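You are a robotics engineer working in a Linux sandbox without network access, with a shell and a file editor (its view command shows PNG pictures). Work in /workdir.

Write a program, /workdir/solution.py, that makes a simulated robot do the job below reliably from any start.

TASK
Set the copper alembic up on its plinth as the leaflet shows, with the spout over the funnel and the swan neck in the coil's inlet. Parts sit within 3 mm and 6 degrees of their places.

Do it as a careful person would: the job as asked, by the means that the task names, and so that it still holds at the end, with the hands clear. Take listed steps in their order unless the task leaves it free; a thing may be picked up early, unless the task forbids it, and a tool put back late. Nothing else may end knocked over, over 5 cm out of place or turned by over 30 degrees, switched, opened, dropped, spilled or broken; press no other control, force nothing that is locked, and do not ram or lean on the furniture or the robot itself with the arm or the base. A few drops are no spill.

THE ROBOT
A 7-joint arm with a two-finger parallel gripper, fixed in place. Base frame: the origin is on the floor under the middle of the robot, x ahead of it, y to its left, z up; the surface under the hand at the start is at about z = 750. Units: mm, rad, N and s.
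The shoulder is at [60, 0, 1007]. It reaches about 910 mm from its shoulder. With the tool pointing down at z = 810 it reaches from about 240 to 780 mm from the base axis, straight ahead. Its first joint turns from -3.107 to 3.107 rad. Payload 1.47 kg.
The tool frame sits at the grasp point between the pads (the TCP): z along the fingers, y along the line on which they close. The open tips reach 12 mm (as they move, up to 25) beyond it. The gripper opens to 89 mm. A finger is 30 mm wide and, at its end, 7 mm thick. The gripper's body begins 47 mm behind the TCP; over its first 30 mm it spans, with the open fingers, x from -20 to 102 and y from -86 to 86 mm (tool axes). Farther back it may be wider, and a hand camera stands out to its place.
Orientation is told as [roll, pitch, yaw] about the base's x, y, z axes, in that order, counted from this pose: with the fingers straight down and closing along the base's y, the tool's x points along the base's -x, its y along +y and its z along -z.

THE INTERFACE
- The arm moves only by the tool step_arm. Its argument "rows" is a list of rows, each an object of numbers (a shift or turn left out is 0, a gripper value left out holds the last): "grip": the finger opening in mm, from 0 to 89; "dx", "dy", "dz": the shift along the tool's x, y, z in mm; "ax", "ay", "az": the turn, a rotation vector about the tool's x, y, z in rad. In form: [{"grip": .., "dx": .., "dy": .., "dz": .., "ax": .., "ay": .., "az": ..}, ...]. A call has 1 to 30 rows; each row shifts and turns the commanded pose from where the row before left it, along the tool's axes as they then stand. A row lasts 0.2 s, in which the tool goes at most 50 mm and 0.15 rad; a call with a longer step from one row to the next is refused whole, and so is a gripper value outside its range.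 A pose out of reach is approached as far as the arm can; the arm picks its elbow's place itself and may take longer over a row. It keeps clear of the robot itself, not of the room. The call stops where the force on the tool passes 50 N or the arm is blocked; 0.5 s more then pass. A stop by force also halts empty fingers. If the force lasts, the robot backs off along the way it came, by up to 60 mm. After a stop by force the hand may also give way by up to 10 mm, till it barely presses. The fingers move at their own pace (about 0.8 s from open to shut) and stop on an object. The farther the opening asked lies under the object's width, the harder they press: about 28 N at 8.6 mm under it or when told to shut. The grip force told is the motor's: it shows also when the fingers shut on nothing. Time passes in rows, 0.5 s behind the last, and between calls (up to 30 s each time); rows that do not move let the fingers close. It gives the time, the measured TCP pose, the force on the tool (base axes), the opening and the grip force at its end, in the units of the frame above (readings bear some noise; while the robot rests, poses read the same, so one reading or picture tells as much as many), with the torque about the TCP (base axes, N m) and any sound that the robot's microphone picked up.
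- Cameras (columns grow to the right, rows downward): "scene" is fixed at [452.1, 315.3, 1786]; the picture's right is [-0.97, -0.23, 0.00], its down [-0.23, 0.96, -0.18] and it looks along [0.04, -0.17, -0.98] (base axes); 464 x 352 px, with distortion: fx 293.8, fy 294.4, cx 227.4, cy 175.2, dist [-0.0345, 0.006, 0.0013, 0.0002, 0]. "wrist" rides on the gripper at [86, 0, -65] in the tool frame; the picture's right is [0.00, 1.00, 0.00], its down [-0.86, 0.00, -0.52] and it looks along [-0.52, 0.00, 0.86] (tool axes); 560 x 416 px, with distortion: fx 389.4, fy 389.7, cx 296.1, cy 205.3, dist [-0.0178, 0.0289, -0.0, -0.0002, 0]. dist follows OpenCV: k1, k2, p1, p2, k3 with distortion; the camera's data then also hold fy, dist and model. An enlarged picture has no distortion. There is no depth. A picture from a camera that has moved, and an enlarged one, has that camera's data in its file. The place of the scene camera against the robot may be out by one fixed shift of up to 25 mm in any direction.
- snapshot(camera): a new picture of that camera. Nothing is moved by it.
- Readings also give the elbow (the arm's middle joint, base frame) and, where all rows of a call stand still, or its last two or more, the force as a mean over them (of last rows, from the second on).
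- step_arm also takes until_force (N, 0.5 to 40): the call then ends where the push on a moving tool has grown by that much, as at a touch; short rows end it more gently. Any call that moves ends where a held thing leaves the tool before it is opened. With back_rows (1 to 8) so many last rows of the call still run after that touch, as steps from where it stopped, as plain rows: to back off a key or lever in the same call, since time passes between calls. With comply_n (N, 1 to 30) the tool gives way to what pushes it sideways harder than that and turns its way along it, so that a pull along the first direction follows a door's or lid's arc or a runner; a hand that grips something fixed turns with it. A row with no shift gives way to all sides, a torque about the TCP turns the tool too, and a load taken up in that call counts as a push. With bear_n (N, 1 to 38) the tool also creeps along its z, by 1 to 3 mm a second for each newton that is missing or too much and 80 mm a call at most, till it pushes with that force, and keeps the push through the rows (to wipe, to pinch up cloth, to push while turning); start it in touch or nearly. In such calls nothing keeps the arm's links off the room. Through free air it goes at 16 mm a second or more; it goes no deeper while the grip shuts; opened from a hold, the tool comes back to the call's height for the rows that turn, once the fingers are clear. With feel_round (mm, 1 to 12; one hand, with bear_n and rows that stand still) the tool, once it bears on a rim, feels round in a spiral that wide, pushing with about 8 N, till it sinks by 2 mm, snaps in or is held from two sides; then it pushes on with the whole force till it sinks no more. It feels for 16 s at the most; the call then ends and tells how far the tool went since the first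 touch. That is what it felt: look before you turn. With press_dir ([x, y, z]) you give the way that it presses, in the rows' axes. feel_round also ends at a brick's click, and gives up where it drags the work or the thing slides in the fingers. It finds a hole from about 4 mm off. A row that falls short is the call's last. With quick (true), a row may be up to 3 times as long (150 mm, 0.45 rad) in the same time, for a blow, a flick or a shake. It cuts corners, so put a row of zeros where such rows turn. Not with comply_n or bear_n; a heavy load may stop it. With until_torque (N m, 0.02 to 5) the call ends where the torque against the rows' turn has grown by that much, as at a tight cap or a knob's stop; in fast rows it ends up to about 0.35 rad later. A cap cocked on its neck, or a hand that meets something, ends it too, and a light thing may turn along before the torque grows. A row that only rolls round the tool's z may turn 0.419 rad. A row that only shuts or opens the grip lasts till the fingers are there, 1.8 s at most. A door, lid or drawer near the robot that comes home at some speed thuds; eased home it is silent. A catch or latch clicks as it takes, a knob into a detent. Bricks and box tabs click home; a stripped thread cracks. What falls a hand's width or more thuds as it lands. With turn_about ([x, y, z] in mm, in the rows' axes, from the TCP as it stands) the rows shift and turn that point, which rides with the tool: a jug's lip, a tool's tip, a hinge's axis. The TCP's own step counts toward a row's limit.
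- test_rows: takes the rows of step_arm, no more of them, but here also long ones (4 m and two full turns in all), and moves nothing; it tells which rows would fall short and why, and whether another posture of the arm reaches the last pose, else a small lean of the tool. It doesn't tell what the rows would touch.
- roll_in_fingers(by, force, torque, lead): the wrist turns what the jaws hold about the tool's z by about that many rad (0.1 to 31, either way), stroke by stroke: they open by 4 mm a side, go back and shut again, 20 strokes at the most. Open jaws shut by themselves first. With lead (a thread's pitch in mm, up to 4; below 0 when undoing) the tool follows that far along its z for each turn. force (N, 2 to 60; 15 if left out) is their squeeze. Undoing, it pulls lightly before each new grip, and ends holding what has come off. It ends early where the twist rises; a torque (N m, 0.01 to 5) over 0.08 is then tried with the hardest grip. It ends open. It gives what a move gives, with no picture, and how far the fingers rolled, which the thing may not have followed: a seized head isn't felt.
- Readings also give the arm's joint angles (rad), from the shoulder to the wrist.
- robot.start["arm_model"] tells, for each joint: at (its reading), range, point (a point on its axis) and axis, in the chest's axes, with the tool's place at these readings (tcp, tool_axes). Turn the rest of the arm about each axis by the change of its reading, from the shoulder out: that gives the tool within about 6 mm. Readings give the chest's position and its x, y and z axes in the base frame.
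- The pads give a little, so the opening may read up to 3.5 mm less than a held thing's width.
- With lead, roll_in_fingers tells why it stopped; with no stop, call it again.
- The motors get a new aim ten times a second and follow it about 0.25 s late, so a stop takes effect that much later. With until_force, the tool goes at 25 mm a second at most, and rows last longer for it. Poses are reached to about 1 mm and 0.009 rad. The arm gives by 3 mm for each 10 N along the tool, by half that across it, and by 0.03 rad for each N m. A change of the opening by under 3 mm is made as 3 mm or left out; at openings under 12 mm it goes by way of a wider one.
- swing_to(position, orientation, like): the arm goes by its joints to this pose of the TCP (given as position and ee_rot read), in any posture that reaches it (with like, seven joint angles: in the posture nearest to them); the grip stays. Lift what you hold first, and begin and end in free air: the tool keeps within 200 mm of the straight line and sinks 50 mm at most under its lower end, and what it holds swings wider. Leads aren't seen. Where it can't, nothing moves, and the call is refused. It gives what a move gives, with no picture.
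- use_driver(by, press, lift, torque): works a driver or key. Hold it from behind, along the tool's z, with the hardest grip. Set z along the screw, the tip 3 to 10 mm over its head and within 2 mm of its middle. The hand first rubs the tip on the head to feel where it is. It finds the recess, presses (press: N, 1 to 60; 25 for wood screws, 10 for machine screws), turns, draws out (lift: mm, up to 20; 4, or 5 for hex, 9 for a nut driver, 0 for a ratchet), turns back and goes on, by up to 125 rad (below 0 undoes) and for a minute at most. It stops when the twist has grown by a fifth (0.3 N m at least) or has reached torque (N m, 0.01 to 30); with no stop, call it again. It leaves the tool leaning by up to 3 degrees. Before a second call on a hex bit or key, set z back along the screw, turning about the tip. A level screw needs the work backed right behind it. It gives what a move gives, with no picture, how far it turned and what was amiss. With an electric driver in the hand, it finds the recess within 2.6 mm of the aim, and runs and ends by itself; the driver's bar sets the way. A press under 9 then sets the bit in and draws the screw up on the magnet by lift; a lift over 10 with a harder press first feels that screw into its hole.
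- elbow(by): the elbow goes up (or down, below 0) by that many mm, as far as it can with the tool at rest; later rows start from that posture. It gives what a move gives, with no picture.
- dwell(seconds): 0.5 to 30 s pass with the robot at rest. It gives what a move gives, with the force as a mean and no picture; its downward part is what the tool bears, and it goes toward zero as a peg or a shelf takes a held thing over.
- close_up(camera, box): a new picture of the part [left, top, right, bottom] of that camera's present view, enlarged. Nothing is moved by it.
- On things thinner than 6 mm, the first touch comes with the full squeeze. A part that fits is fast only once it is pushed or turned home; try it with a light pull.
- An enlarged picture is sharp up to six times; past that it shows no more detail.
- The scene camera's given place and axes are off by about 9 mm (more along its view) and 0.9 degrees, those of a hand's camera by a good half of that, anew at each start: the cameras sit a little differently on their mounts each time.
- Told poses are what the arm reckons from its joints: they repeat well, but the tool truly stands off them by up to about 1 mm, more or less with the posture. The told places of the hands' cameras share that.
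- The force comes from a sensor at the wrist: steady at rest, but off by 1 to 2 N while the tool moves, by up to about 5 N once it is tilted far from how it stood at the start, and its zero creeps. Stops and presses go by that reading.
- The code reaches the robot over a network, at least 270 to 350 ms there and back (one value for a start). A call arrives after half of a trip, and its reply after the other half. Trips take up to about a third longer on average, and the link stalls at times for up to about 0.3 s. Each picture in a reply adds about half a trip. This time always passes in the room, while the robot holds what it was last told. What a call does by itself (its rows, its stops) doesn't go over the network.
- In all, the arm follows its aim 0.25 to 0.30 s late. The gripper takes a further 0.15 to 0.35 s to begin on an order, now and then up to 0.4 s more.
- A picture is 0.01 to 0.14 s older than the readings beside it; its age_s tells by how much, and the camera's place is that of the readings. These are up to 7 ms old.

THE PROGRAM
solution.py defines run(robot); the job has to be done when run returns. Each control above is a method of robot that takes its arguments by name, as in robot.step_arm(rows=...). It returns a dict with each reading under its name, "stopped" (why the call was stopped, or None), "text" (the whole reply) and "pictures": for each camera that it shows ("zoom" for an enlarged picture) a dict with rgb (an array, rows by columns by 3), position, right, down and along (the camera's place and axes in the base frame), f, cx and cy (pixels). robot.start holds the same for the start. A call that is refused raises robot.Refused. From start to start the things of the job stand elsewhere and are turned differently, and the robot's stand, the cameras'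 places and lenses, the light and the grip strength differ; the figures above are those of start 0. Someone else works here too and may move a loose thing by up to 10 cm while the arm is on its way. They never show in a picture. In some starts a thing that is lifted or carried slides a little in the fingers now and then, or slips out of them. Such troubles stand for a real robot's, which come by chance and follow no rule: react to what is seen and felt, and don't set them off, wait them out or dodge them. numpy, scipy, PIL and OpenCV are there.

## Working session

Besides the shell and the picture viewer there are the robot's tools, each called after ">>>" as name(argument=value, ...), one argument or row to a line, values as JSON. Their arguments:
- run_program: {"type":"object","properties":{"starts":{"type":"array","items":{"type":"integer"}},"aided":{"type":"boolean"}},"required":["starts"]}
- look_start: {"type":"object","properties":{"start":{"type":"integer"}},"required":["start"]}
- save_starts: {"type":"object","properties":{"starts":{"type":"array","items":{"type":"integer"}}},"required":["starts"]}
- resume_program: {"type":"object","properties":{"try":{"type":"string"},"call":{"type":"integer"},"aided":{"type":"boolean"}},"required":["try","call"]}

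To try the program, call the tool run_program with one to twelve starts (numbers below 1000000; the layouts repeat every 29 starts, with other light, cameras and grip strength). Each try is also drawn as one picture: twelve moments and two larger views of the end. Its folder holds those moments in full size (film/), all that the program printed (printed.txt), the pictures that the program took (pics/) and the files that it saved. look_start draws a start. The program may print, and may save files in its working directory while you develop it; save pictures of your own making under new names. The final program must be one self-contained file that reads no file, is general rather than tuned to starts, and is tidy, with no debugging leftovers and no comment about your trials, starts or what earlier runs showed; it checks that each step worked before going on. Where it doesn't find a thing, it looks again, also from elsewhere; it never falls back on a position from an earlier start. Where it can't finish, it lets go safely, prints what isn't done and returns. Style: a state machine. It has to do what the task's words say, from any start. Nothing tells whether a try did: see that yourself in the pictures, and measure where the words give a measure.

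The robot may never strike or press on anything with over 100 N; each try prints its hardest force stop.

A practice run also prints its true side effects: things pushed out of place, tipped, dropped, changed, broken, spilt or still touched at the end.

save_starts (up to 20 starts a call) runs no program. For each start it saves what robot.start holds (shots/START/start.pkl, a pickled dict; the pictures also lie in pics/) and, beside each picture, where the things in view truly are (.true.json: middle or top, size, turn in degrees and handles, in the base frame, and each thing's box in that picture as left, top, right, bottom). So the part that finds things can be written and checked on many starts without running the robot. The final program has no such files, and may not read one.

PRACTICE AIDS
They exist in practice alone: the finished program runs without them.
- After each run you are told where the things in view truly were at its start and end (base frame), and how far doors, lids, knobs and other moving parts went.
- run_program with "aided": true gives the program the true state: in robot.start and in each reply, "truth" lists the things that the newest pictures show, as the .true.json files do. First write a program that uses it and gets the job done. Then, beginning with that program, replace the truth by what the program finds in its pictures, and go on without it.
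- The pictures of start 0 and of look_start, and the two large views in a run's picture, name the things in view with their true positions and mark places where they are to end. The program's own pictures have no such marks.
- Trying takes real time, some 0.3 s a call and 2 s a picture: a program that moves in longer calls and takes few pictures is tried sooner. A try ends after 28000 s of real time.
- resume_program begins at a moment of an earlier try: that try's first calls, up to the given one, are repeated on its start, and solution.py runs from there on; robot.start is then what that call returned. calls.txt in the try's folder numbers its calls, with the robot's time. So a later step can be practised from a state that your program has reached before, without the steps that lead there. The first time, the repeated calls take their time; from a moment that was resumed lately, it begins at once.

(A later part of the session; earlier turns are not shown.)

```bash
cd /workdir; ls; wc -l src/* solution.py
```

```text
dev
pics
runs
shots
solution.py
src
start0
view
    94 src/a_geometry.py
   210 src/b_solids.py
   156 src/c_kit.py
   222 src/d_fitting.py
   108 src/e_robot.py
   152 src/f_space.py
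   114 src/g_arm.py
    48 src/h_board.py
   252 src/i_survey.py
   177 src/j_planning.py
   159 src/k_scene.py
   480 src/l_job.py
  2342 solution.py
  4514 total
```

```bash
cd /workdir; cat src/l_job.py
```

```text
# -------------------------------------------------------------------- the job

BACK = shift(0, 0, -BACK_OFF)
MAX_ATTEMPTS = 20
PLAIN, SURE, ABSENT = 0.58, 0.52, 0.27
BOARD_SPOTS = (-300, -160), (-100, -160), (100, -160), (300, -160), (300, 80), (100, 80), (-100, 80), (-300, 80)
RIM_SPOTS = (-380, 220), (-130, 250), (420, 60), (420, -220), (150, -270), (-150, -270), (-400, -60)
PROBES = [0 * X, *(1.4 * heading(angle) for angle in np.arange(6) * np.pi / 3),
          *(2.7 * heading(angle) for angle in np.arange(10) * np.pi / 5)]


def least_support(part):
    """The share of a part's edges that close pictures show at the least where it truly is."""
    return 0.32 if part.faint else 0.4


class Job:
    """The state machine: each state is a method that returns the next state."""

    def __init__(self, robot):
        self.robot, self.arm, self.scene, self.mat = robot, Arm(robot), None, None
        self.part = self.transfer = self.grasped = None
        self.awkward, self.early, self.lost, self.doubtful = {}, False, {}, set()
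        self.attempts, self.clearness, self.shaken = Counter(), 0.0, False

    def run(self):
        state = self.find_plinth
        while state:
            try:
                state = state()
            except (Setback, self.robot.Refused) as trouble:
                print(f"{state.__name__}: {trouble}")
                state = self.after_setback(state)

    def after_setback(self, state):
        if state == self.give_up:
            return self.report
        if self.attempt("setbacks", 3 * MAX_ATTEMPTS):
            return self.recover if self.mat is not None else self.find_plinth
        return self.give_up

    def attempt(self, what, limit):
        """Count an attempt; tell whether it is within its limit."""
        self.attempts[what] += 1
        return self.attempts[what] <= limit

    # Moving

    def travel(self, tool, load=None):
        arm = self.arm
        gap = self.transfer.width if load else arm.opening
        legs = self.scene.space(self.part if load else None).route(arm.aim, tool, gap, load)
        if not legs:
            raise NoWay("no free way")
        if load:
            return arm.follow(legs)
        for leg in legs:
            try:
                arm.swing(leg[-1])
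            except self.robot.Refused:
                arm.follow([leg])

    def withdraw(self):
        """Draw the empty hand back from whatever it is at, and up over the loose parts."""
        arm, space = self.arm, self.scene.space()
        for tool in (arm.aim @ BACK, raised(arm.aim @ BACK, max(0, TABLE_HEIGHT + 110 - arm.aim[2, 3]))):
            if space.room(tool, arm.opening) > min(8, space.room(arm.aim, arm.opening)):
                arm.feel(tool, 10, 5)

    # Looking

    def visit(self, target, tools):
        """A list with a picture of a point from the first free one of some tool poses; empty if there is none."""
        space = self.scene.space()

        def free(tool):
            eye = (tool @ CAMERA)[:3, 3]
            return space.room(tool, OPEN) > TRAVEL_ROOM and space.line_room(eye, target + 100 * unit(eye - target)) > 20

        for tool in itertools.islice(filter(free, tools), 3):
            with suppress(NoWay):
                self.travel(tool)
                self.arm.grip(OPEN)
                return [self.arm.look()]
        return []

    def views_of(self, targets, distance, angles=((0.54, 0.0),)):
        return [view for target in targets for lean, roll in angles
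                for view in self.visit(target, vantages(target, distance, lean, roll))]

    def board_views(self, spots):
        return self.views_of([apply(self.scene.board, (*spot, MAT_Z)) for spot in spots], 430)

    def sightings(self, views, parts, strictness=1.0):
        """Look for some parts among all that is known of the others."""
        scene, survey = self.scene, Survey(views, self.scene.board, self.mat)
        survey.explain(*scene.things()[0], 8)
        survey.explain(RINGS, scene.plinth, 1)
        survey.explain(HOLDERS, scene.board, 0)
        for name in scene.places.keys() - {part.name for part in parts}:
            survey.explain(PARTS[name].shape, scene.places[name])
        return survey.find(parts, strictness)

    def perched(self, part):
        """A list with a sighting of a part that has come down on its seat, true or askew; empty if there is none."""
        def slid(guess):
            scores = sum(edginess(view, part.shape, guess, slides) for view in views)
            return np.max(scores), pose(slides[np.argmax(scores)]) @ guess

        seat, slides = self.scene.seat(part), ground_grid(np.eye(4), (-24, -24), (24.1, 24.1), 1.5, 0).reshape(-1, 3)
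        views = self.views_of([apply(seat, part.shape.middle)], 240, ((0.7, -0.8), (0.7, 0.8)))
        guesses = [raised(turn(tilt * heading(angle), seat[:3, 3]) @ seat, height) @ spun
                   for tilt, height in ((0, 0), (0, part.sink), (0.2, min(part.sink, 12)), (0.2, part.sink), (0.5, part.sink + 8))
                   for angle in np.arange(6 if tilt else 1) * np.pi / 3
                   for spun in spins(6 if part.folds == 1 and not part.flat else 1)]
        guesses = [seat, *(guess for _, guess in sorted(map(slid, guesses), key=lambda found: -found[0])[:10])]
        place, fit = max((self.refit(views, part, guess, (3, 3, 3, 0.12, 0.12, 0.3), (3, 1.8, 1)) for guess in guesses),
                         key=lambda found: found[1].support)
        return [Sighting(part, place, fit.support)] if fit.support > SURE else []

    def note(self, sightings):
        for seen in sightings:
            self.scene.places[seen.part.name] = seen.place
            self.lost.pop(seen.part.name, None)
            if seen.doubtful:
                self.doubtful.add(seen.part.name)

    def lose(self, part):
        self.lost[part.name] = self.scene.places.pop(part.name)[:3, 3]
        print(f"The {part.name} is not where it was.")

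    def refit(self, views, part, guess, leeway, blurs):
        return fit_pose(views, part.shape, guess, leeway, blurs, others=self.scene.things(part)[1:])

    def locate(self, views, part, guess):
        """A part's exact pose from close pictures, and how well they support it."""
        starts = guess @ spins(18)[:3 if part.name == "stove ring" else 1]
        place, fit = max((self.refit(views, part, start, (3, 3, 2, 0.08, 0.08, 0.1), (3, 1.8, 1, 0.6)) for start in starts),
                         key=lambda found: found[1].support)
        if part.name == "coil" and fit.support > ABSENT:
            view = self.square_on(views, place @ shift(0, 0, 46), 0.985)
            place, fit = self.refit(views, part, fit_spoke(view, place), (1, 1, 1, 0.03, 0.03, 0.01), (1.5, 0.6))
            place = fit_spoke(view, place)
        if part.name == "bucket" and fit.support > ABSENT:
            place, fit = self.refit(views, part, fit_spout(views, place), (1, 1, 1, 0.03, 0.03, 0.03), (1.5, 0.6))
        return place, fit.support

    def square_on(self, views, frame, cosine):
        """The picture that looks best along a frame's z axis; a new one is added if none does so well enough."""
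        def squareness(camera):
            return abs(facing(frame, camera[:3, 3]))

        if max(squareness(view.pose) for view in views) < cosine:
            tools = np.concatenate([vantages(frame[:3, 3], 190, lean, roll)
                                    for lean in (0.2, 1.0) for roll in (-2.4, -1.2, 0, 1.2, 2.4)])
            tools = sorted(tools, key=lambda tool: -min(np.sqrt(cosine), squareness(tool @ CAMERA)))
            views += self.visit(frame[:3, 3], tools)
        return max(views, key=lambda view: squareness(view.pose))

    def faced(self, views, part, place):
        """The thermometer's pose with its face on the side that has the ticks."""
        view = self.square_on(views, place @ DIAL, 0.6)
        fits = [self.refit(views, part, turned, (1, 1, 1, 0.04, 0.04, 0.06), (1.5, 0.8, 0.5))[0] for turned in place @ spins(2)]
        ticks = max(tick_contrast(view, fitted @ DIAL) for fitted in fits) > 0.003
        return max(fits, key=lambda fitted: facing(fitted @ DIAL, view.pose[:3, 3]) * (1 if ticks else -1))

    def check_others(self, views, part):
        """Make sure that the loose parts in the pictures are still where they were."""
        scene = self.scene
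        for other in scene.to_do():
            if other is not part and other.name in scene.places:
                middle = apply(scene.places[other.name], other.shape.middle)
                showing = [view for view in views if view.covers(view.project(middle), 15)
                           and not view.screened(middle[None], scene.things(other)[3:])[0]]
                if showing:
                    fit = self.refit(showing, other, scene.places[other.name], (2, 2, 1, 0.05, 0.05, 0.05), (2, 1))[1]
                    if fit.count > 60 and fit.support < ABSENT and self.attempt(("missed", other.name), 2):
                        self.lose(other)

    def look_at_load(self, leeway, search=True):
        """Take a picture and find in it how the part sits in the fingers."""
        arm, shape = self.arm, self.part.shape
        if not self.holding():
            raise Setback(f"the {self.part.name} has left the fingers")
        view = arm.look()
        riding = copy.copy(view)
        riding.pose = CAMERA @ arm.mount
        others = [(other, inverse(arm.aim) @ place) for other, place in self.scene.things(self.part)[1:]]

        def fitted(guess, leeway, blurs, spacing=1.5):
            return fit_pose([riding], shape, guess, leeway, blurs, spacing, others, about=(fingertip(arm.gap) - 9) * Z)

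        def best(found, count):
            found = [(place, other) for place, other in found if other.count > 0.5 * fit.count]
            return sorted(found, key=lambda pair: -pair[1].support)[:count]

        self.grasped, fit = fitted(self.grasped, leeway, (2.5, 1.2, 0.6, 0.35))
        if search and fit.support < 0.87 * self.clearness:
            slid = best((fitted(nudge((x, 0, z, 0, tilt, 0)) @ self.grasped, (5, 0.7, 5, 0.03, 0.15, 0.03), (2.5, 1.2), 3.0)
                         for x, z, tilt in itertools.product((-7, 0, 7), (-7, 0, 7, 14), (-0.25, 0, 0.25))), 4)
            for place, better in best((fitted(place, (1.5, 0.7, 1.5, 0.02, 0.04, 0.02), (1.2, 0.6, 0.35)) for place, _ in slid), 1):
                if better.support > 1.27 * fit.support:
                    self.grasped, fit = place, better
        if search:
            self.clearness = fit.support
            if fit.support < ABSENT:
                raise Setback(f"the {self.part.name} cannot be made out in the fingers")
        view.screens.append((shape, inverse(riding.pose) @ self.grasped))
        return view

    def holding(self):
        return self.grasped is not None and self.arm.laden and self.arm.gap > max(3, self.transfer.width - 12)

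    def has_slid(self):
        slide = self.grasped @ self.transfer.hold
        return np.linalg.norm(slide[:3, 3]) > 4 or np.linalg.norm(turn_between(np.eye(4), slide)) > 0.07

    def apparent_target(self, views):
        """The transfer's target, moved to where the pictures show what is to bear the part."""
        scene, part, target = self.scene, self.part, self.transfer.target
        if not self.transfer.goal.sink:
            return target
        if not scene.near_seat(part, target):
            return fit_group(views, [(HOLDERS, scene.board)], target[:3, 3], scene.things(part)[3:])[0] @ target
        scene.register(views, part)
        for bearer in map(PARTS.get, part.bearers):
            scene.places[bearer.name], _ = self.refit(views, bearer, scene.places[bearer.name],
                                                      (0.4, 0.4, 0.15, 0.003, 0.003, 0.003), (0.8, 0.4))
        return scene.borne(part) @ nearest_alike(part, scene.seat(part), target)

    # States

    def find_plinth(self):
        arm = self.arm
        if not self.attempt("plinth", 3):
            return self.give_up
        arm.glide(raised(arm.aim, 1220 - arm.aim[2, 3]), stride=45)
        for spot in ((560, 80), (520, -220), (420, 380), (380, 0)):
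            arm.swing(vantages(np.array([*spot, TABLE_HEIGHT]), 600, 0.54, 0)[0])
            plinth = spot_plinth(arm.look())
            if plinth is not None:
                plinth = pose(plinth[:3, 3]) @ turn(np.arctan2(plinth[1, 0], plinth[0, 0]) * Z)
                self.scene = Scene(plinth, plinth)
                return self.survey
        raise Setback("the plinth is not to be seen")

    def survey(self):
        scene, arm = self.scene, self.arm
        close = self.views_of([scene.plinth[:3, 3]], 270,
                              ((0.3, -2.2), (0.6, -1.2), (1.2, 0), (0, 0), (0.6, 1.2), (0.3, 2.2)))
        wide = self.board_views(BOARD_SPOTS)
        mount, board, plinth, fit = calibrate(close + wide, scene.plinth)
        if fit.support < 0.4:
            raise Setback("the board does not look as it should")
        arm.mount, scene.board, scene.plinth = mount, board, plinth
        for view in wide:
            view.pose = view.told @ mount
        self.mat = mat_tint(wide, board)
        scene.leaflet = Survey(wide, board, self.mat).leaflet()
        self.lost = dict.fromkeys(PARTS)
        self.note(self.sightings(wide, scene.to_do()))
        for part in scene.to_do():
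            if part.name in scene.places:
                transfer = scene.when_due(part).plan(part)
                if transfer is None or transfer.cost > EASY_COST:
                    self.awkward[part.name] = transfer.cost if transfer else np.inf
        return self.choose

    def search(self):
        """Look for the lost parts: round their last places, then over the board, then beyond its rim."""
        scene, strictness = self.scene, max(0.7, 1 - 0.12 * self.attempts["searched", self.part.name])
        for name, last in list(self.lost.items()):
            if last is not None and scene.space().over_plinth(last):
                self.note(self.perched(PARTS[name]))
            if last is not None and name in self.lost:
                spots = [(last[0] + x, last[1] + y, TABLE_HEIGHT) for x, y in ((-60, -60), (60, -60), (60, 60), (-60, 60))]
                self.note(self.sightings(self.views_of(np.array(spots), 340), [PARTS[name]], strictness))
        views = []
        for spots in (BOARD_SPOTS, RIM_SPOTS):
            if self.lost:
                views += self.board_views(spots)
                self.note(self.sightings(views, scene.to_do(), strictness))
        self.attempts.update(("searched", name) for name in self.lost)
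        self.lost.clear()
        return self.choose

    def choose(self):
        to_do = self.scene.to_do()
        if not to_do:
            return self.review
        self.part, self.early = to_do[0], False
        if self.part.name not in self.scene.places:
            if self.attempts["searched", self.part.name] > 3:
                return self.give_up
            self.lost.setdefault(self.part.name)
        if self.lost:
            return self.search
        if self.shaken:
            return self.review
        for part in to_do[1:]:
            transfer = part.name in self.awkward and part.name in self.scene.places and self.scene.plan_ahead(part)
            if transfer and transfer.cost < self.awkward[part.name] - 1:
                self.part, self.early = part, True
                break
        return self.inspect

    def inspect(self):
        scene, part = self.scene, self.part
        if not self.attempt(part.name, MAX_ATTEMPTS):
            return self.give_up
        views = self.views_of([apply(scene.places[part.name], part.shape.middle)], 200, ((0.2, -1.0), (0.2, 1.0)))
        if not views:
            raise Setback(f"there is no view of the {part.name}")
        on_seat = scene.near_seat(part, scene.places[part.name])
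        if on_seat:
            scene.register(views, part)
        guess = scene.places[part.name]
        place, support = self.locate(views, part, guess)
        if not on_seat and (support < SURE or part.name in self.doubtful):
            self.doubtful.discard(part.name)
            for seen in self.sightings(views, [part], 0.8):
                place, support = max((place, support), self.locate(views, part, seen.place), key=lambda found: found[1])
        if support < least_support(part):
            self.lose(part)
            return self.choose
        scene.places[part.name] = place
        self.check_others(views, part)
        if self.lost or np.linalg.norm(apply(place, part.shape.middle) - apply(guess, part.shape.middle)) > 30:
            return self.choose
        if part.name == "thermometer":
            scene.places[part.name] = self.faced(views, part, place)
        if scene.seated(part):
            return self.choose
        self.transfer = scene.plan_ahead(part) if self.early else scene.plan(part)
        return self.grasp if self.transfer else self.make_room

    def make_room(self):
        """Where a part cannot be reached, have what is in the way put aside, and look at the part anew."""
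        part = self.part
        print(f"The {part.name} cannot be reached as it lies.")
        self.doubtful.add(part.name)
        self.awkward.pop(part.name, None)
        blocker = not self.early and self.scene.blocker(part)
        if blocker:
            self.awkward[blocker.name] = np.inf
        return self.choose if self.early or self.attempt(("reached", part.name), 3) else self.give_up

    def grasp(self):
        arm, part, transfer = self.arm, self.part, self.transfer
        arm.grip(transfer.width + SLACK)
        self.travel(transfer.source @ transfer.hold @ BACK)
        views = [arm.look()]
        place, fit = self.refit(views, part, transfer.source, (1, 1, 0.5, 0.01, 0.01, 0.015), (2, 1, 0.5))
        self.check_others(views, part)
        if fit.support < least_support(part) - 0.05 or self.lost:
            raise Setback(f"things have changed round the {part.name}")
        tool = place @ transfer.hold
        touched = arm.feel(tool @ shift(0, 0, -30), 7, 5) or arm.feel(tool, 7, 4)
        if touched and np.linalg.norm((arm.aim - tool)[:3, 3]) > 2:
            raise Setback(f"the hand met something at the {part.name}")
        arm.grip(0)
        if not -4.5 < arm.gap - transfer.width < 2:
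            raise Setback(f"the {part.name} is not in the fingers")
        self.grasped, self.clearness = inverse(tool_of(arm.reading)) @ place, fit.support
        self.awkward.pop(part.name, None)
        arm.follow([self.scene.space(part).lift(tool, transfer.width, (part.shape, self.grasped), transfer.lift)], 18)
        self.look_at_load((1.0, 0.7, 1.0, 0.02, 0.03, 0.02))
        return self.carry

    def carry(self):
        if self.has_slid():
            self.reroute(elsewhere=False)
        hover = raised(self.transfer.target, self.transfer.goal.rise + LIFT)
        self.travel(hover @ inverse(self.grasped), (self.part.shape, self.grasped))
        return self.insert

    def reroute(self, elsewhere):
        transfer = self.scene.landing(self.part, self.transfer, inverse(self.grasped), elsewhere)
        if transfer is None:
            raise Setback(f"there is nowhere to put the {self.part.name}")
        self.transfer = transfer

    def insert(self):
        """Lower the part; where it meets a rim, lift it and try a little aside."""
        arm, part, goal = self.arm, self.part, self.transfer.goal
        views = [self.look_at_load((0.8, 0.4, 0.8, 0.01, 0.07 if part.name == "swan neck" else 0.025, 0.01))]
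        if self.has_slid():
            return self.carry
        target = self.apparent_target(views)
        arm.glide(*(raised(target, height) @ inverse(self.grasped) for height in (goal.rise + 12, goal.sink + 8)), stride=10)
        for aside in PROBES if goal.sink else PROBES[:1]:
            views = [views[0], self.look_at_load((0.4, 0.3, 0.4, 0.005, 0.01, 0.005))]
            if self.has_slid():
                arm.glide(raised(arm.aim, goal.rise + LIFT - goal.sink - 8))
                return self.carry
            target = self.apparent_target(views)
            tool = pose(aside) @ target @ inverse(self.grasped)
            arm.glide(raised(tool, goal.sink + 3))
            arm.trim(raised(tool, goal.sink + 3))
            if arm.creep(raised(tool, -3), 3) and 2 < (arm.aim - tool)[2, 3] < goal.sink - 3:
                arm.creep(raised(tool, -2), 6)
            self.look_at_load((0.4, 0.3, 0.4, 0.005, 0.01, 0.005), search=False)
            place = arm.aim @ self.grasped
            short, tilt = (place - target)[2, 3], angle_between(place[:3, 2], target[:3, 2])
            if short < min(6, goal.sink / 2) and tilt < 0.07 or not goal.sink and short < 8:
                settling = goal.final.places[0] @ inverse(goal.places[0])
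                self.scene.places[part.name] = pose(target[:3, 3], place[:3, :3]) if goal.sink else settling @ place
                return self.release
            arm.glide(raised(arm.aim, goal.sink + 8 - short), stride=5)
        arm.glide(raised(arm.aim, goal.rise + LIFT - goal.sink - 8))
        raise Setback(f"the {part.name} does not go home")

    def release(self):
        self.arm.grip(self.transfer.width + SLACK)
        self.grasped = None
        self.arm.glide(self.arm.aim @ BACK, stride=8)
        return self.check

    def check(self):
        """See where the part has come to rest; on its seat it is inspected too, unless one picture makes all plain."""
        scene, part, views = self.scene, self.part, [self.arm.look()]
        if scene.near_seat(part, scene.places[part.name]):
            scene.register(views, part)
        scene.places[part.name], fit = self.refit(views, part, scene.places[part.name],
                                                  (0.7, 0.7, 0.3, 0.005, 0.005, 0.02), (1.5, 0.8, 0.4))
        self.early = False
        return self.inspect if scene.seated(part) and (part.folds == 1 or fit.support < PLAIN) else self.choose

    def recover(self):
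        """Put down what is still held, or else free the hand; then take the part up afresh."""
        arm, scene = self.arm, self.scene
        if self.holding():
            self.clearness = 1.0
            self.look_at_load((1.5, 0.7, 1.5, 0.02, 0.04, 0.02))
            self.reroute(elsewhere=not self.attempt(("held", self.part.name), 1))
            return self.carry
        if self.grasped is not None:
            scene.places[self.part.name], self.grasped = arm.aim @ self.grasped, None
            self.shaken = scene.space().over_plinth(scene.places[self.part.name][:3, 3])
            self.doubtful.add(self.part.name)
            self.lose(self.part)
        if arm.opening == 0 and arm.gap > 3:
            arm.grip(min(OPEN, round(arm.gap) + SLACK))
        self.withdraw()
        return self.choose

    def review(self):
        """Look the still over from the front, to see that what was seated still is."""
        scene, self.shaken = self.scene, False
        views = self.views_of([apply(scene.plinth, (x, 0, z)) for x, z in ((-70, 170), (60, 110))], 290, ((1.5, 0),))
        bearing = set()
        for part in filter(scene.seated, reversed(PARTS.values())):
            fit = self.refit(views, part, scene.places[part.name], (1, 1, 0.5, 0.01, 0.01, 0.02), (2, 1, 0.6))[1]
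            if part.name in bearing or fit.count > 100 and fit.support > ABSENT:
                bearing.update(part.bearers)
            elif fit.count > 100 and self.attempt(("missed", part.name), 2):
                self.lose(part)
        return self.choose if scene.to_do() else self.report

    def give_up(self):
        """Let go of what is held, on something that bears it, and draw back."""
        arm = self.arm
        if self.holding():
            with suppress(Setback, self.robot.Refused):
                self.reroute(elsewhere=True)
                self.carry()
            arm.feel(raised(arm.aim, TABLE_HEIGHT - arm.aim[2, 3]), 3, 3)
        self.grasped = None
        if arm.opening == 0:
            arm.grip(min(OPEN, round(arm.gap) + SLACK))
            self.withdraw()
        return self.report

    def report(self):
        to_do = self.scene.to_do() if self.scene else PARTS.values()
        print("Not done: " + ", ".join(part.name for part in to_do) if to_do else "The alembic is set up.")


def run(robot):
    Job(robot).run()
```

>>> run_program(
  starts=[230,210,216,206,208,213,214,219],
  aided=true,
)

```text
start 230: the program ran to its end; ended at 1415 s after 724 calls; force stops 0; side effects: none; picture: runs/023_start230/film.png
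truly, at the start (base frame, mm): spirit burner middle [235.0, 397.0, 779.0], turned -110.0 degrees; stove ring middle [35.0, 582.0, 782.0], turned 92.0 degrees; copper boiler middle [192.0, 519.0, 792.0], turned 46.0 degrees; copper column middle [403.0, 575.0, 779.0], turned -172.0 degrees; petal sieve middle [261.0, 672.0, 786.0], turned -164.0 degrees; onion helmet middle [110.0, 454.0, 789.0], turned 120.0 degrees; cooler pedestal middle [416.0, 199.0, 802.0], turned 119.0 degrees; receiver phial middle [559.0, 231.0, 785.0], turned 110.0 degrees; phial funnel middle [236.0, 266.0, 776.0], turned 19.0 degrees; cooling bucket middle [577.0, 18.0, 785.0], turned -78.0 degrees; cooling coil middle [387.0, 119.0, 796.0], turned -59.0 degrees; swan neck pipe middle [620.0, 269.0, 801.0], turned -45.0 degrees; dial thermometer middle [301.0, 268.0, 765.0], turned -19.0 degrees; alembic kit board middle [358.0, 358.0, 783.0], turned -45.0 degrees; walnut plinth middle [391.0, 391.0, 769.0], turned -45.0 degrees
truly, at the end (base frame, mm): stove ring middle [327.0, 456.0, 799.0], turned 135.0 degrees; copper boiler middle [327.0, 455.0, 853.0], turned 31.0 degrees; copper column middle [327.0, 456.0, 903.0], turned 55.0 degrees; onion helmet middle [326.0, 457.0, 949.0], turned -150.0 degrees; cooler pedestal middle [427.0, 356.0, 816.0], turned 89.0 degrees; receiver phial middle [467.0, 315.0, 799.0], turned 50.0 degrees; phial funnel middle [467.0, 315.0, 830.0], turned -56.0 degrees; cooling bucket middle [438.0, 344.0, 885.0], turned -44.0 degrees; cooling coil middle [425.0, 357.0, 899.0], turned -48.0 degrees; swan neck pipe middle [374.0, 409.0, 965.0], turned -45.0 degrees; dial thermometer middle [326.0, 457.0, 1012.0], turned -45.0 degrees; alembic kit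 board middle [358.0, 358.0, 783.0], turned -45.0 degrees; walnut plinth middle [391.0, 392.0, 769.0], turned -45.0 degrees
carry: the arm stopped: stopped in row 6: the held thing left the tool; the commanded pose is now the measured one
The pedestal is not where it was.
grasp: the swan neck is not in the fingers
grasp: the arm stopped: stopped in row 5: the held thing left the tool; the commanded pose is now the measured one
The swan neck is not where it was.
The swan neck is not where it was.
The alembic is set up.

start 210: the program ran to its end; ended at 1155 s after 543 calls; force stops 0; side effects: none; picture: runs/023_start210/film.png
truly, at the start (base frame, mm): spirit burner middle [585.0, 35.0, 779.0], turned 96.0 degrees; stove ring middle [592.0, 323.0, 785.0], turned 16.0 degrees; copper boiler middle [767.0, 339.0, 792.0], turned -42.0 degrees; copper column middle [640.0, 409.0, 783.0], turned -156.0 degrees; petal sieve middle [470.0, 333.0, 782.0], turned 156.0 degrees; onion helmet middle [844.0, 220.0, 784.0], turned 28.0 degrees; cooler pedestal middle [722.0, -153.0, 802.0], turned -28.0 degrees; receiver phial middle [496.0, 18.0, 785.0], turned 167.0 degrees; phial funnel middle [469.0, -36.0, 767.0], turned -33.0 degrees; cooling bucket middle [566.0, -289.0, 790.0], turned -126.0 degrees; cooling coil middle [522.0, 170.0, 796.0], turned -134.0 degrees; swan neck pipe middle [778.0, -198.0, 801.0], turned -90.0 degrees; dial thermometer middle [561.0, -97.0, 765.0], turned 20.0 degrees; alembic kit board middle [656.0, 50.0, 783.0], turned -90.0 degrees; walnut plinth middle [703.0, 50.0, 769.0], turned -90.0 degrees
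truly, at the end (base frame, mm): stove ring middle [704.0, 141.0, 799.0], turned -31.0 degrees; copper boiler middle [705.0, 141.0, 853.0], turned -13.0 degrees; copper column middle [705.0, 140.0, 903.0], turned -172.0 degrees; onion helmet middle [705.0, 141.0, 949.0], turned -17.0 degrees; cooler pedestal middle [704.0, 0.0, 816.0], turned -13.0 degrees; receiver phial middle [704.0, -58.0, 799.0], turned 92.0 degrees; phial funnel middle [704.0, -58.0, 830.0], turned -108.0 degrees; cooling bucket middle [704.0, -17.0, 885.0], turned -90.0 degrees; cooling coil middle [705.0, 1.0, 899.0], turned -87.0 degrees; swan neck pipe middle [704.0, 73.0, 965.0], turned -90.0 degrees; dial thermometer middle [705.0, 141.0, 1012.0], turned -90.0 degrees; alembic kit board middle [656.0, 50.0, 783.0], turned -90.0 degrees; walnut plinth middle [704.0, 50.0, 769.0], turned -90.0 degrees
grasp: things have changed round the burner
grasp: the arm stopped: stopped in row 5: the held thing left the tool; the commanded pose is now the measured one
The swan neck is not where it was.
The alembic is set up.

start 216: the program ran to its end; ended at 1108 s after 565 calls; force stops 0; side effects: none; picture: runs/023_start216/film.png
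truly, at the start (base frame, mm): spirit burner middle [442.0, 289.0, 779.0], turned 17.0 degrees; stove ring middle [413.0, 418.0, 785.0], turned -93.0 degrees; copper boiler middle [513.0, 435.0, 789.0], turned -18.0 degrees; copper column middle [558.0, 253.0, 783.0], turned 135.0 degrees; petal sieve middle [322.0, -123.0, 782.0], turned -103.0 degrees; onion helmet middle [616.0, 374.0, 789.0], turned 7.0 degrees; cooler pedestal middle [447.0, -115.0, 802.0], turned -124.0 degrees; receiver phial middle [369.0, 72.0, 785.0], turned -46.0 degrees; phial funnel middle [458.0, 165.0, 776.0], turned 60.0 degrees; cooling bucket middle [360.0, -19.0, 790.0], turned -80.0 degrees; cooling coil middle [322.0, -195.0, 793.0], turned 71.0 degrees; swan neck pipe middle [628.0, -198.0, 801.0], turned -90.0 degrees; dial thermometer middle [571.0, -141.0, 765.0], turned -155.0 degrees; alembic kit board middle [506.0, 50.0, 783.0], turned -90.0 degrees; walnut plinth middle [554.0, 50.0, 769.0], turned -90.0 degrees
truly, at the end (base frame, mm): stove ring middle [554.0, 140.0, 799.0], turned -30.0 degrees; copper boiler middle [554.0, 139.0, 853.0], turned 72.0 degrees; copper column middle [554.0, 140.0, 903.0], turned 120.0 degrees; onion helmet middle [554.0, 141.0, 949.0], turned 37.0 degrees; cooler pedestal middle [554.0, 0.0, 816.0], turned -109.0 degrees; receiver phial middle [554.0, -57.0, 799.0], turned -174.0 degrees; phial funnel middle [554.0, -58.0, 830.0], turned -117.0 degrees; cooling bucket middle [554.0, -17.0, 885.0], turned -90.0 degrees; cooling coil middle [553.0, 0.0, 899.0], turned -88.0 degrees; swan neck pipe middle [554.0, 73.0, 965.0], turned -91.0 degrees; dial thermometer middle [555.0, 141.0, 1012.0], turned -91.0 degrees; alembic kit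 board middle [506.0, 50.0, 783.0], turned -90.0 degrees; walnut plinth middle [554.0, 50.0, 769.0], turned -90.0 degrees; alembic leaflet middle [837.0, -51.0, 883.0], turned -86.0 degrees
The alembic is set up.

start 206: the simulator could not run this start; take another

start 208: the program ran to its end; ended at 966 s after 515 calls; force stops 0; side effects: none; picture: runs/023_start208/film.png
truly, at the start (base frame, mm): spirit burner middle [461.0, 221.0, 779.0], turned 51.0 degrees; stove ring middle [429.0, 351.0, 785.0], turned 51.0 degrees; copper boiler middle [588.0, 351.0, 792.0], turned -161.0 degrees; copper column middle [717.0, 109.0, 774.0], turned 158.0 degrees; petal sieve middle [345.0, 352.0, 786.0], turned -5.0 degrees; onion helmet middle [549.0, 203.0, 789.0], turned -32.0 degrees; cooler pedestal middle [391.0, -185.0, 802.0], turned -157.0 degrees; receiver phial middle [316.0, -211.0, 776.0], turned 97.0 degrees; phial funnel middle [407.0, 41.0, 776.0], turned 176.0 degrees; cooling bucket middle [436.0, -388.0, 783.0], turned 140.0 degrees; cooling coil middle [572.0, -298.0, 796.0], turned -23.0 degrees; swan neck pipe middle [629.0, -248.0, 801.0], turned -90.0 degrees; dial thermometer middle [377.0, -62.0, 765.0], turned 14.0 degrees; alembic kit board middle [506.0, 0.0, 783.0], turned -90.0 degrees; walnut plinth middle [553.0, 0.0, 769.0], turned -90.0 degrees; alembic leaflet middle [806.0, -186.0, 883.0], turned -87.0 degrees
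truly, at the end (base frame, mm): spirit burner middle [553.0, 91.0, 793.0], turned 36.0 degrees; stove ring middle [553.0, 90.0, 799.0], turned 90.0 degrees; copper boiler middle [553.0, 90.0, 853.0], turned 180.0 degrees; copper column middle [553.0, 90.0, 903.0], turned 158.0 degrees; onion helmet middle [553.0, 90.0, 949.0], turned -47.0 degrees; cooler pedestal middle [554.0, -50.0, 816.0], turned -127.0 degrees; receiver phial middle [553.0, -108.0, 799.0], turned 52.0 degrees; phial funnel middle [554.0, -108.0, 830.0], turned 131.0 degrees; cooling bucket middle [554.0, -67.0, 885.0], turned -89.0 degrees; cooling coil middle [553.0, -50.0, 899.0], turned -89.0 degrees; swan neck pipe middle [552.0, 23.0, 965.0], turned -91.0 degrees; dial thermometer middle [554.0, 90.0, 1012.0], turned -89.0 degrees; alembic kit board middle [506.0, 0.0, 783.0], turned -90.0 degrees; walnut plinth middle [554.0, 0.0, 769.0], turned -90.0 degrees; alembic leaflet middle [806.0, -186.0, 883.0], turned -87.0 degrees
grasp: the arm stopped: stopped in row 5: the held thing left the tool; the commanded pose is now the measured one
The stove ring is not where it was.
grasp: the arm stopped: stopped in row 5: the held thing left the tool; the commanded pose is now the measured one
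The boiler is not where it was.
The alembic is set up.

start 213: the program ran to its end; ended at 1111 s after 550 calls; force stops 0; side effects: none; picture: runs/023_start213/film.png
truly, at the start (base frame, mm): spirit burner middle [374.0, 377.0, 776.0], turned 86.0 degrees; stove ring middle [691.0, 390.0, 785.0], turned -70.0 degrees; copper boiler middle [590.0, 502.0, 785.0], turned -161.0 degrees; copper column middle [549.0, 351.0, 783.0], turned 68.0 degrees; petal sieve middle [363.0, -23.0, 781.0], turned -102.0 degrees; onion helmet middle [668.0, 300.0, 789.0], turned -90.0 degrees; cooler pedestal middle [628.0, -205.0, 802.0], turned 8.0 degrees; receiver phial middle [438.0, 325.0, 785.0], turned 168.0 degrees; phial funnel middle [415.0, 175.0, 776.0], turned -110.0 degrees; cooling bucket middle [515.0, -258.0, 790.0], turned -77.0 degrees; cooling coil middle [483.0, 179.0, 796.0], turned 66.0 degrees; swan neck pipe middle [679.0, -148.0, 801.0], turned -90.0 degrees; dial thermometer middle [550.0, -168.0, 765.0], turned 38.0 degrees
truly, at the end (base frame, mm): stove ring middle [604.0, 189.0, 799.0], turned 90.0 degrees; copper boiler middle [604.0, 189.0, 853.0], turned 79.0 degrees; copper column middle [604.0, 189.0, 903.0], turned 53.0 degrees; onion helmet middle [605.0, 190.0, 949.0], turned -30.0 degrees; cooler pedestal middle [604.0, 50.0, 816.0], turned 21.0 degrees; receiver phial middle [603.0, -8.0, 799.0], turned 49.0 degrees; phial funnel middle [604.0, -8.0, 830.0], turned 160.0 degrees; cooling bucket middle [604.0, 33.0, 885.0], turned -91.0 degrees; cooling coil middle [605.0, 50.0, 899.0], turned -91.0 degrees; swan neck pipe middle [605.0, 122.0, 965.0], turned -89.0 degrees; dial thermometer middle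 [604.0, 189.0, 1012.0], turned -90.0 degrees; alembic kit board middle [556.0, 100.0, 783.0], turned -90.0 degrees; walnut plinth middle [604.0, 100.0, 769.0], turned -90.0 degrees; alembic leaflet middle [867.0, -27.0, 883.0], turned -94.0 degrees
The swan neck is not where it was.
The swan neck is not where it was.
The alembic is set up.

start 214: the program ran to its end; ended at 872 s after 433 calls; force stops 0; side effects: none; picture: runs/023_start214/film.png
truly, at the start (base frame, mm): spirit burner middle [362.0, 170.0, 779.0], turned -62.0 degrees; stove ring middle [379.0, 249.0, 785.0], turned 121.0 degrees; copper boiler middle [516.0, 362.0, 792.0], turned 45.0 degrees; copper column middle [464.0, 197.0, 783.0], turned -172.0 degrees; petal sieve middle [315.0, -14.0, 781.0], turned 156.0 degrees; onion helmet middle [557.0, 240.0, 789.0], turned -127.0 degrees; cooler pedestal middle [421.0, 42.0, 802.0], turned 3.0 degrees; receiver phial middle [320.0, -185.0, 776.0], turned 96.0 degrees; cooling bucket middle [435.0, -354.0, 790.0], turned 160.0 degrees; cooling coil middle [344.0, -249.0, 796.0], turned 141.0 degrees; swan neck pipe middle [629.0, -248.0, 801.0], turned -90.0 degrees; dial thermometer middle [462.0, -252.0, 765.0], turned -100.0 degrees; alembic kit board middle [506.0, 0.0, 783.0], turned -90.0 degrees; walnut plinth middle [553.0, 0.0, 769.0], turned -90.0 degrees; alembic leaflet middle [814.0, -131.0, 883.0], turned -83.0 degrees
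truly, at the end (base frame, mm): spirit burner middle [553.0, 91.0, 793.0], turned -77.0 degrees; stove ring middle [554.0, 91.0, 799.0], turned 90.0 degrees; copper boiler middle [554.0, 90.0, 853.0], turned 15.0 degrees; copper column middle [553.0, 90.0, 903.0], turned 174.0 degrees; onion helmet middle [552.0, 91.0, 949.0], turned -37.0 degrees; cooler pedestal middle [553.0, -50.0, 816.0], turned 18.0 degrees; receiver phial middle [554.0, -107.0, 799.0], turned 37.0 degrees; phial funnel middle [553.0, -107.0, 830.0], turned 0.0 degrees; cooling bucket middle [553.0, -67.0, 885.0], turned -90.0 degrees; cooling coil middle [552.0, -50.0, 899.0], turned -88.0 degrees; swan neck pipe middle [551.0, 23.0, 965.0], turned -91.0 degrees; dial thermometer middle [552.0, 91.0, 1012.0], turned -89.0 degrees; alembic kit board middle [506.0, 0.0, 783.0], turned -90.0 degrees; walnut plinth middle [554.0, 0.0, 769.0], turned -90.0 degrees; alembic leaflet middle [814.0, -131.0, 883.0], turned -83.0 degrees
The alembic is set up.

start 219: the simulator could not run this start; take another
```

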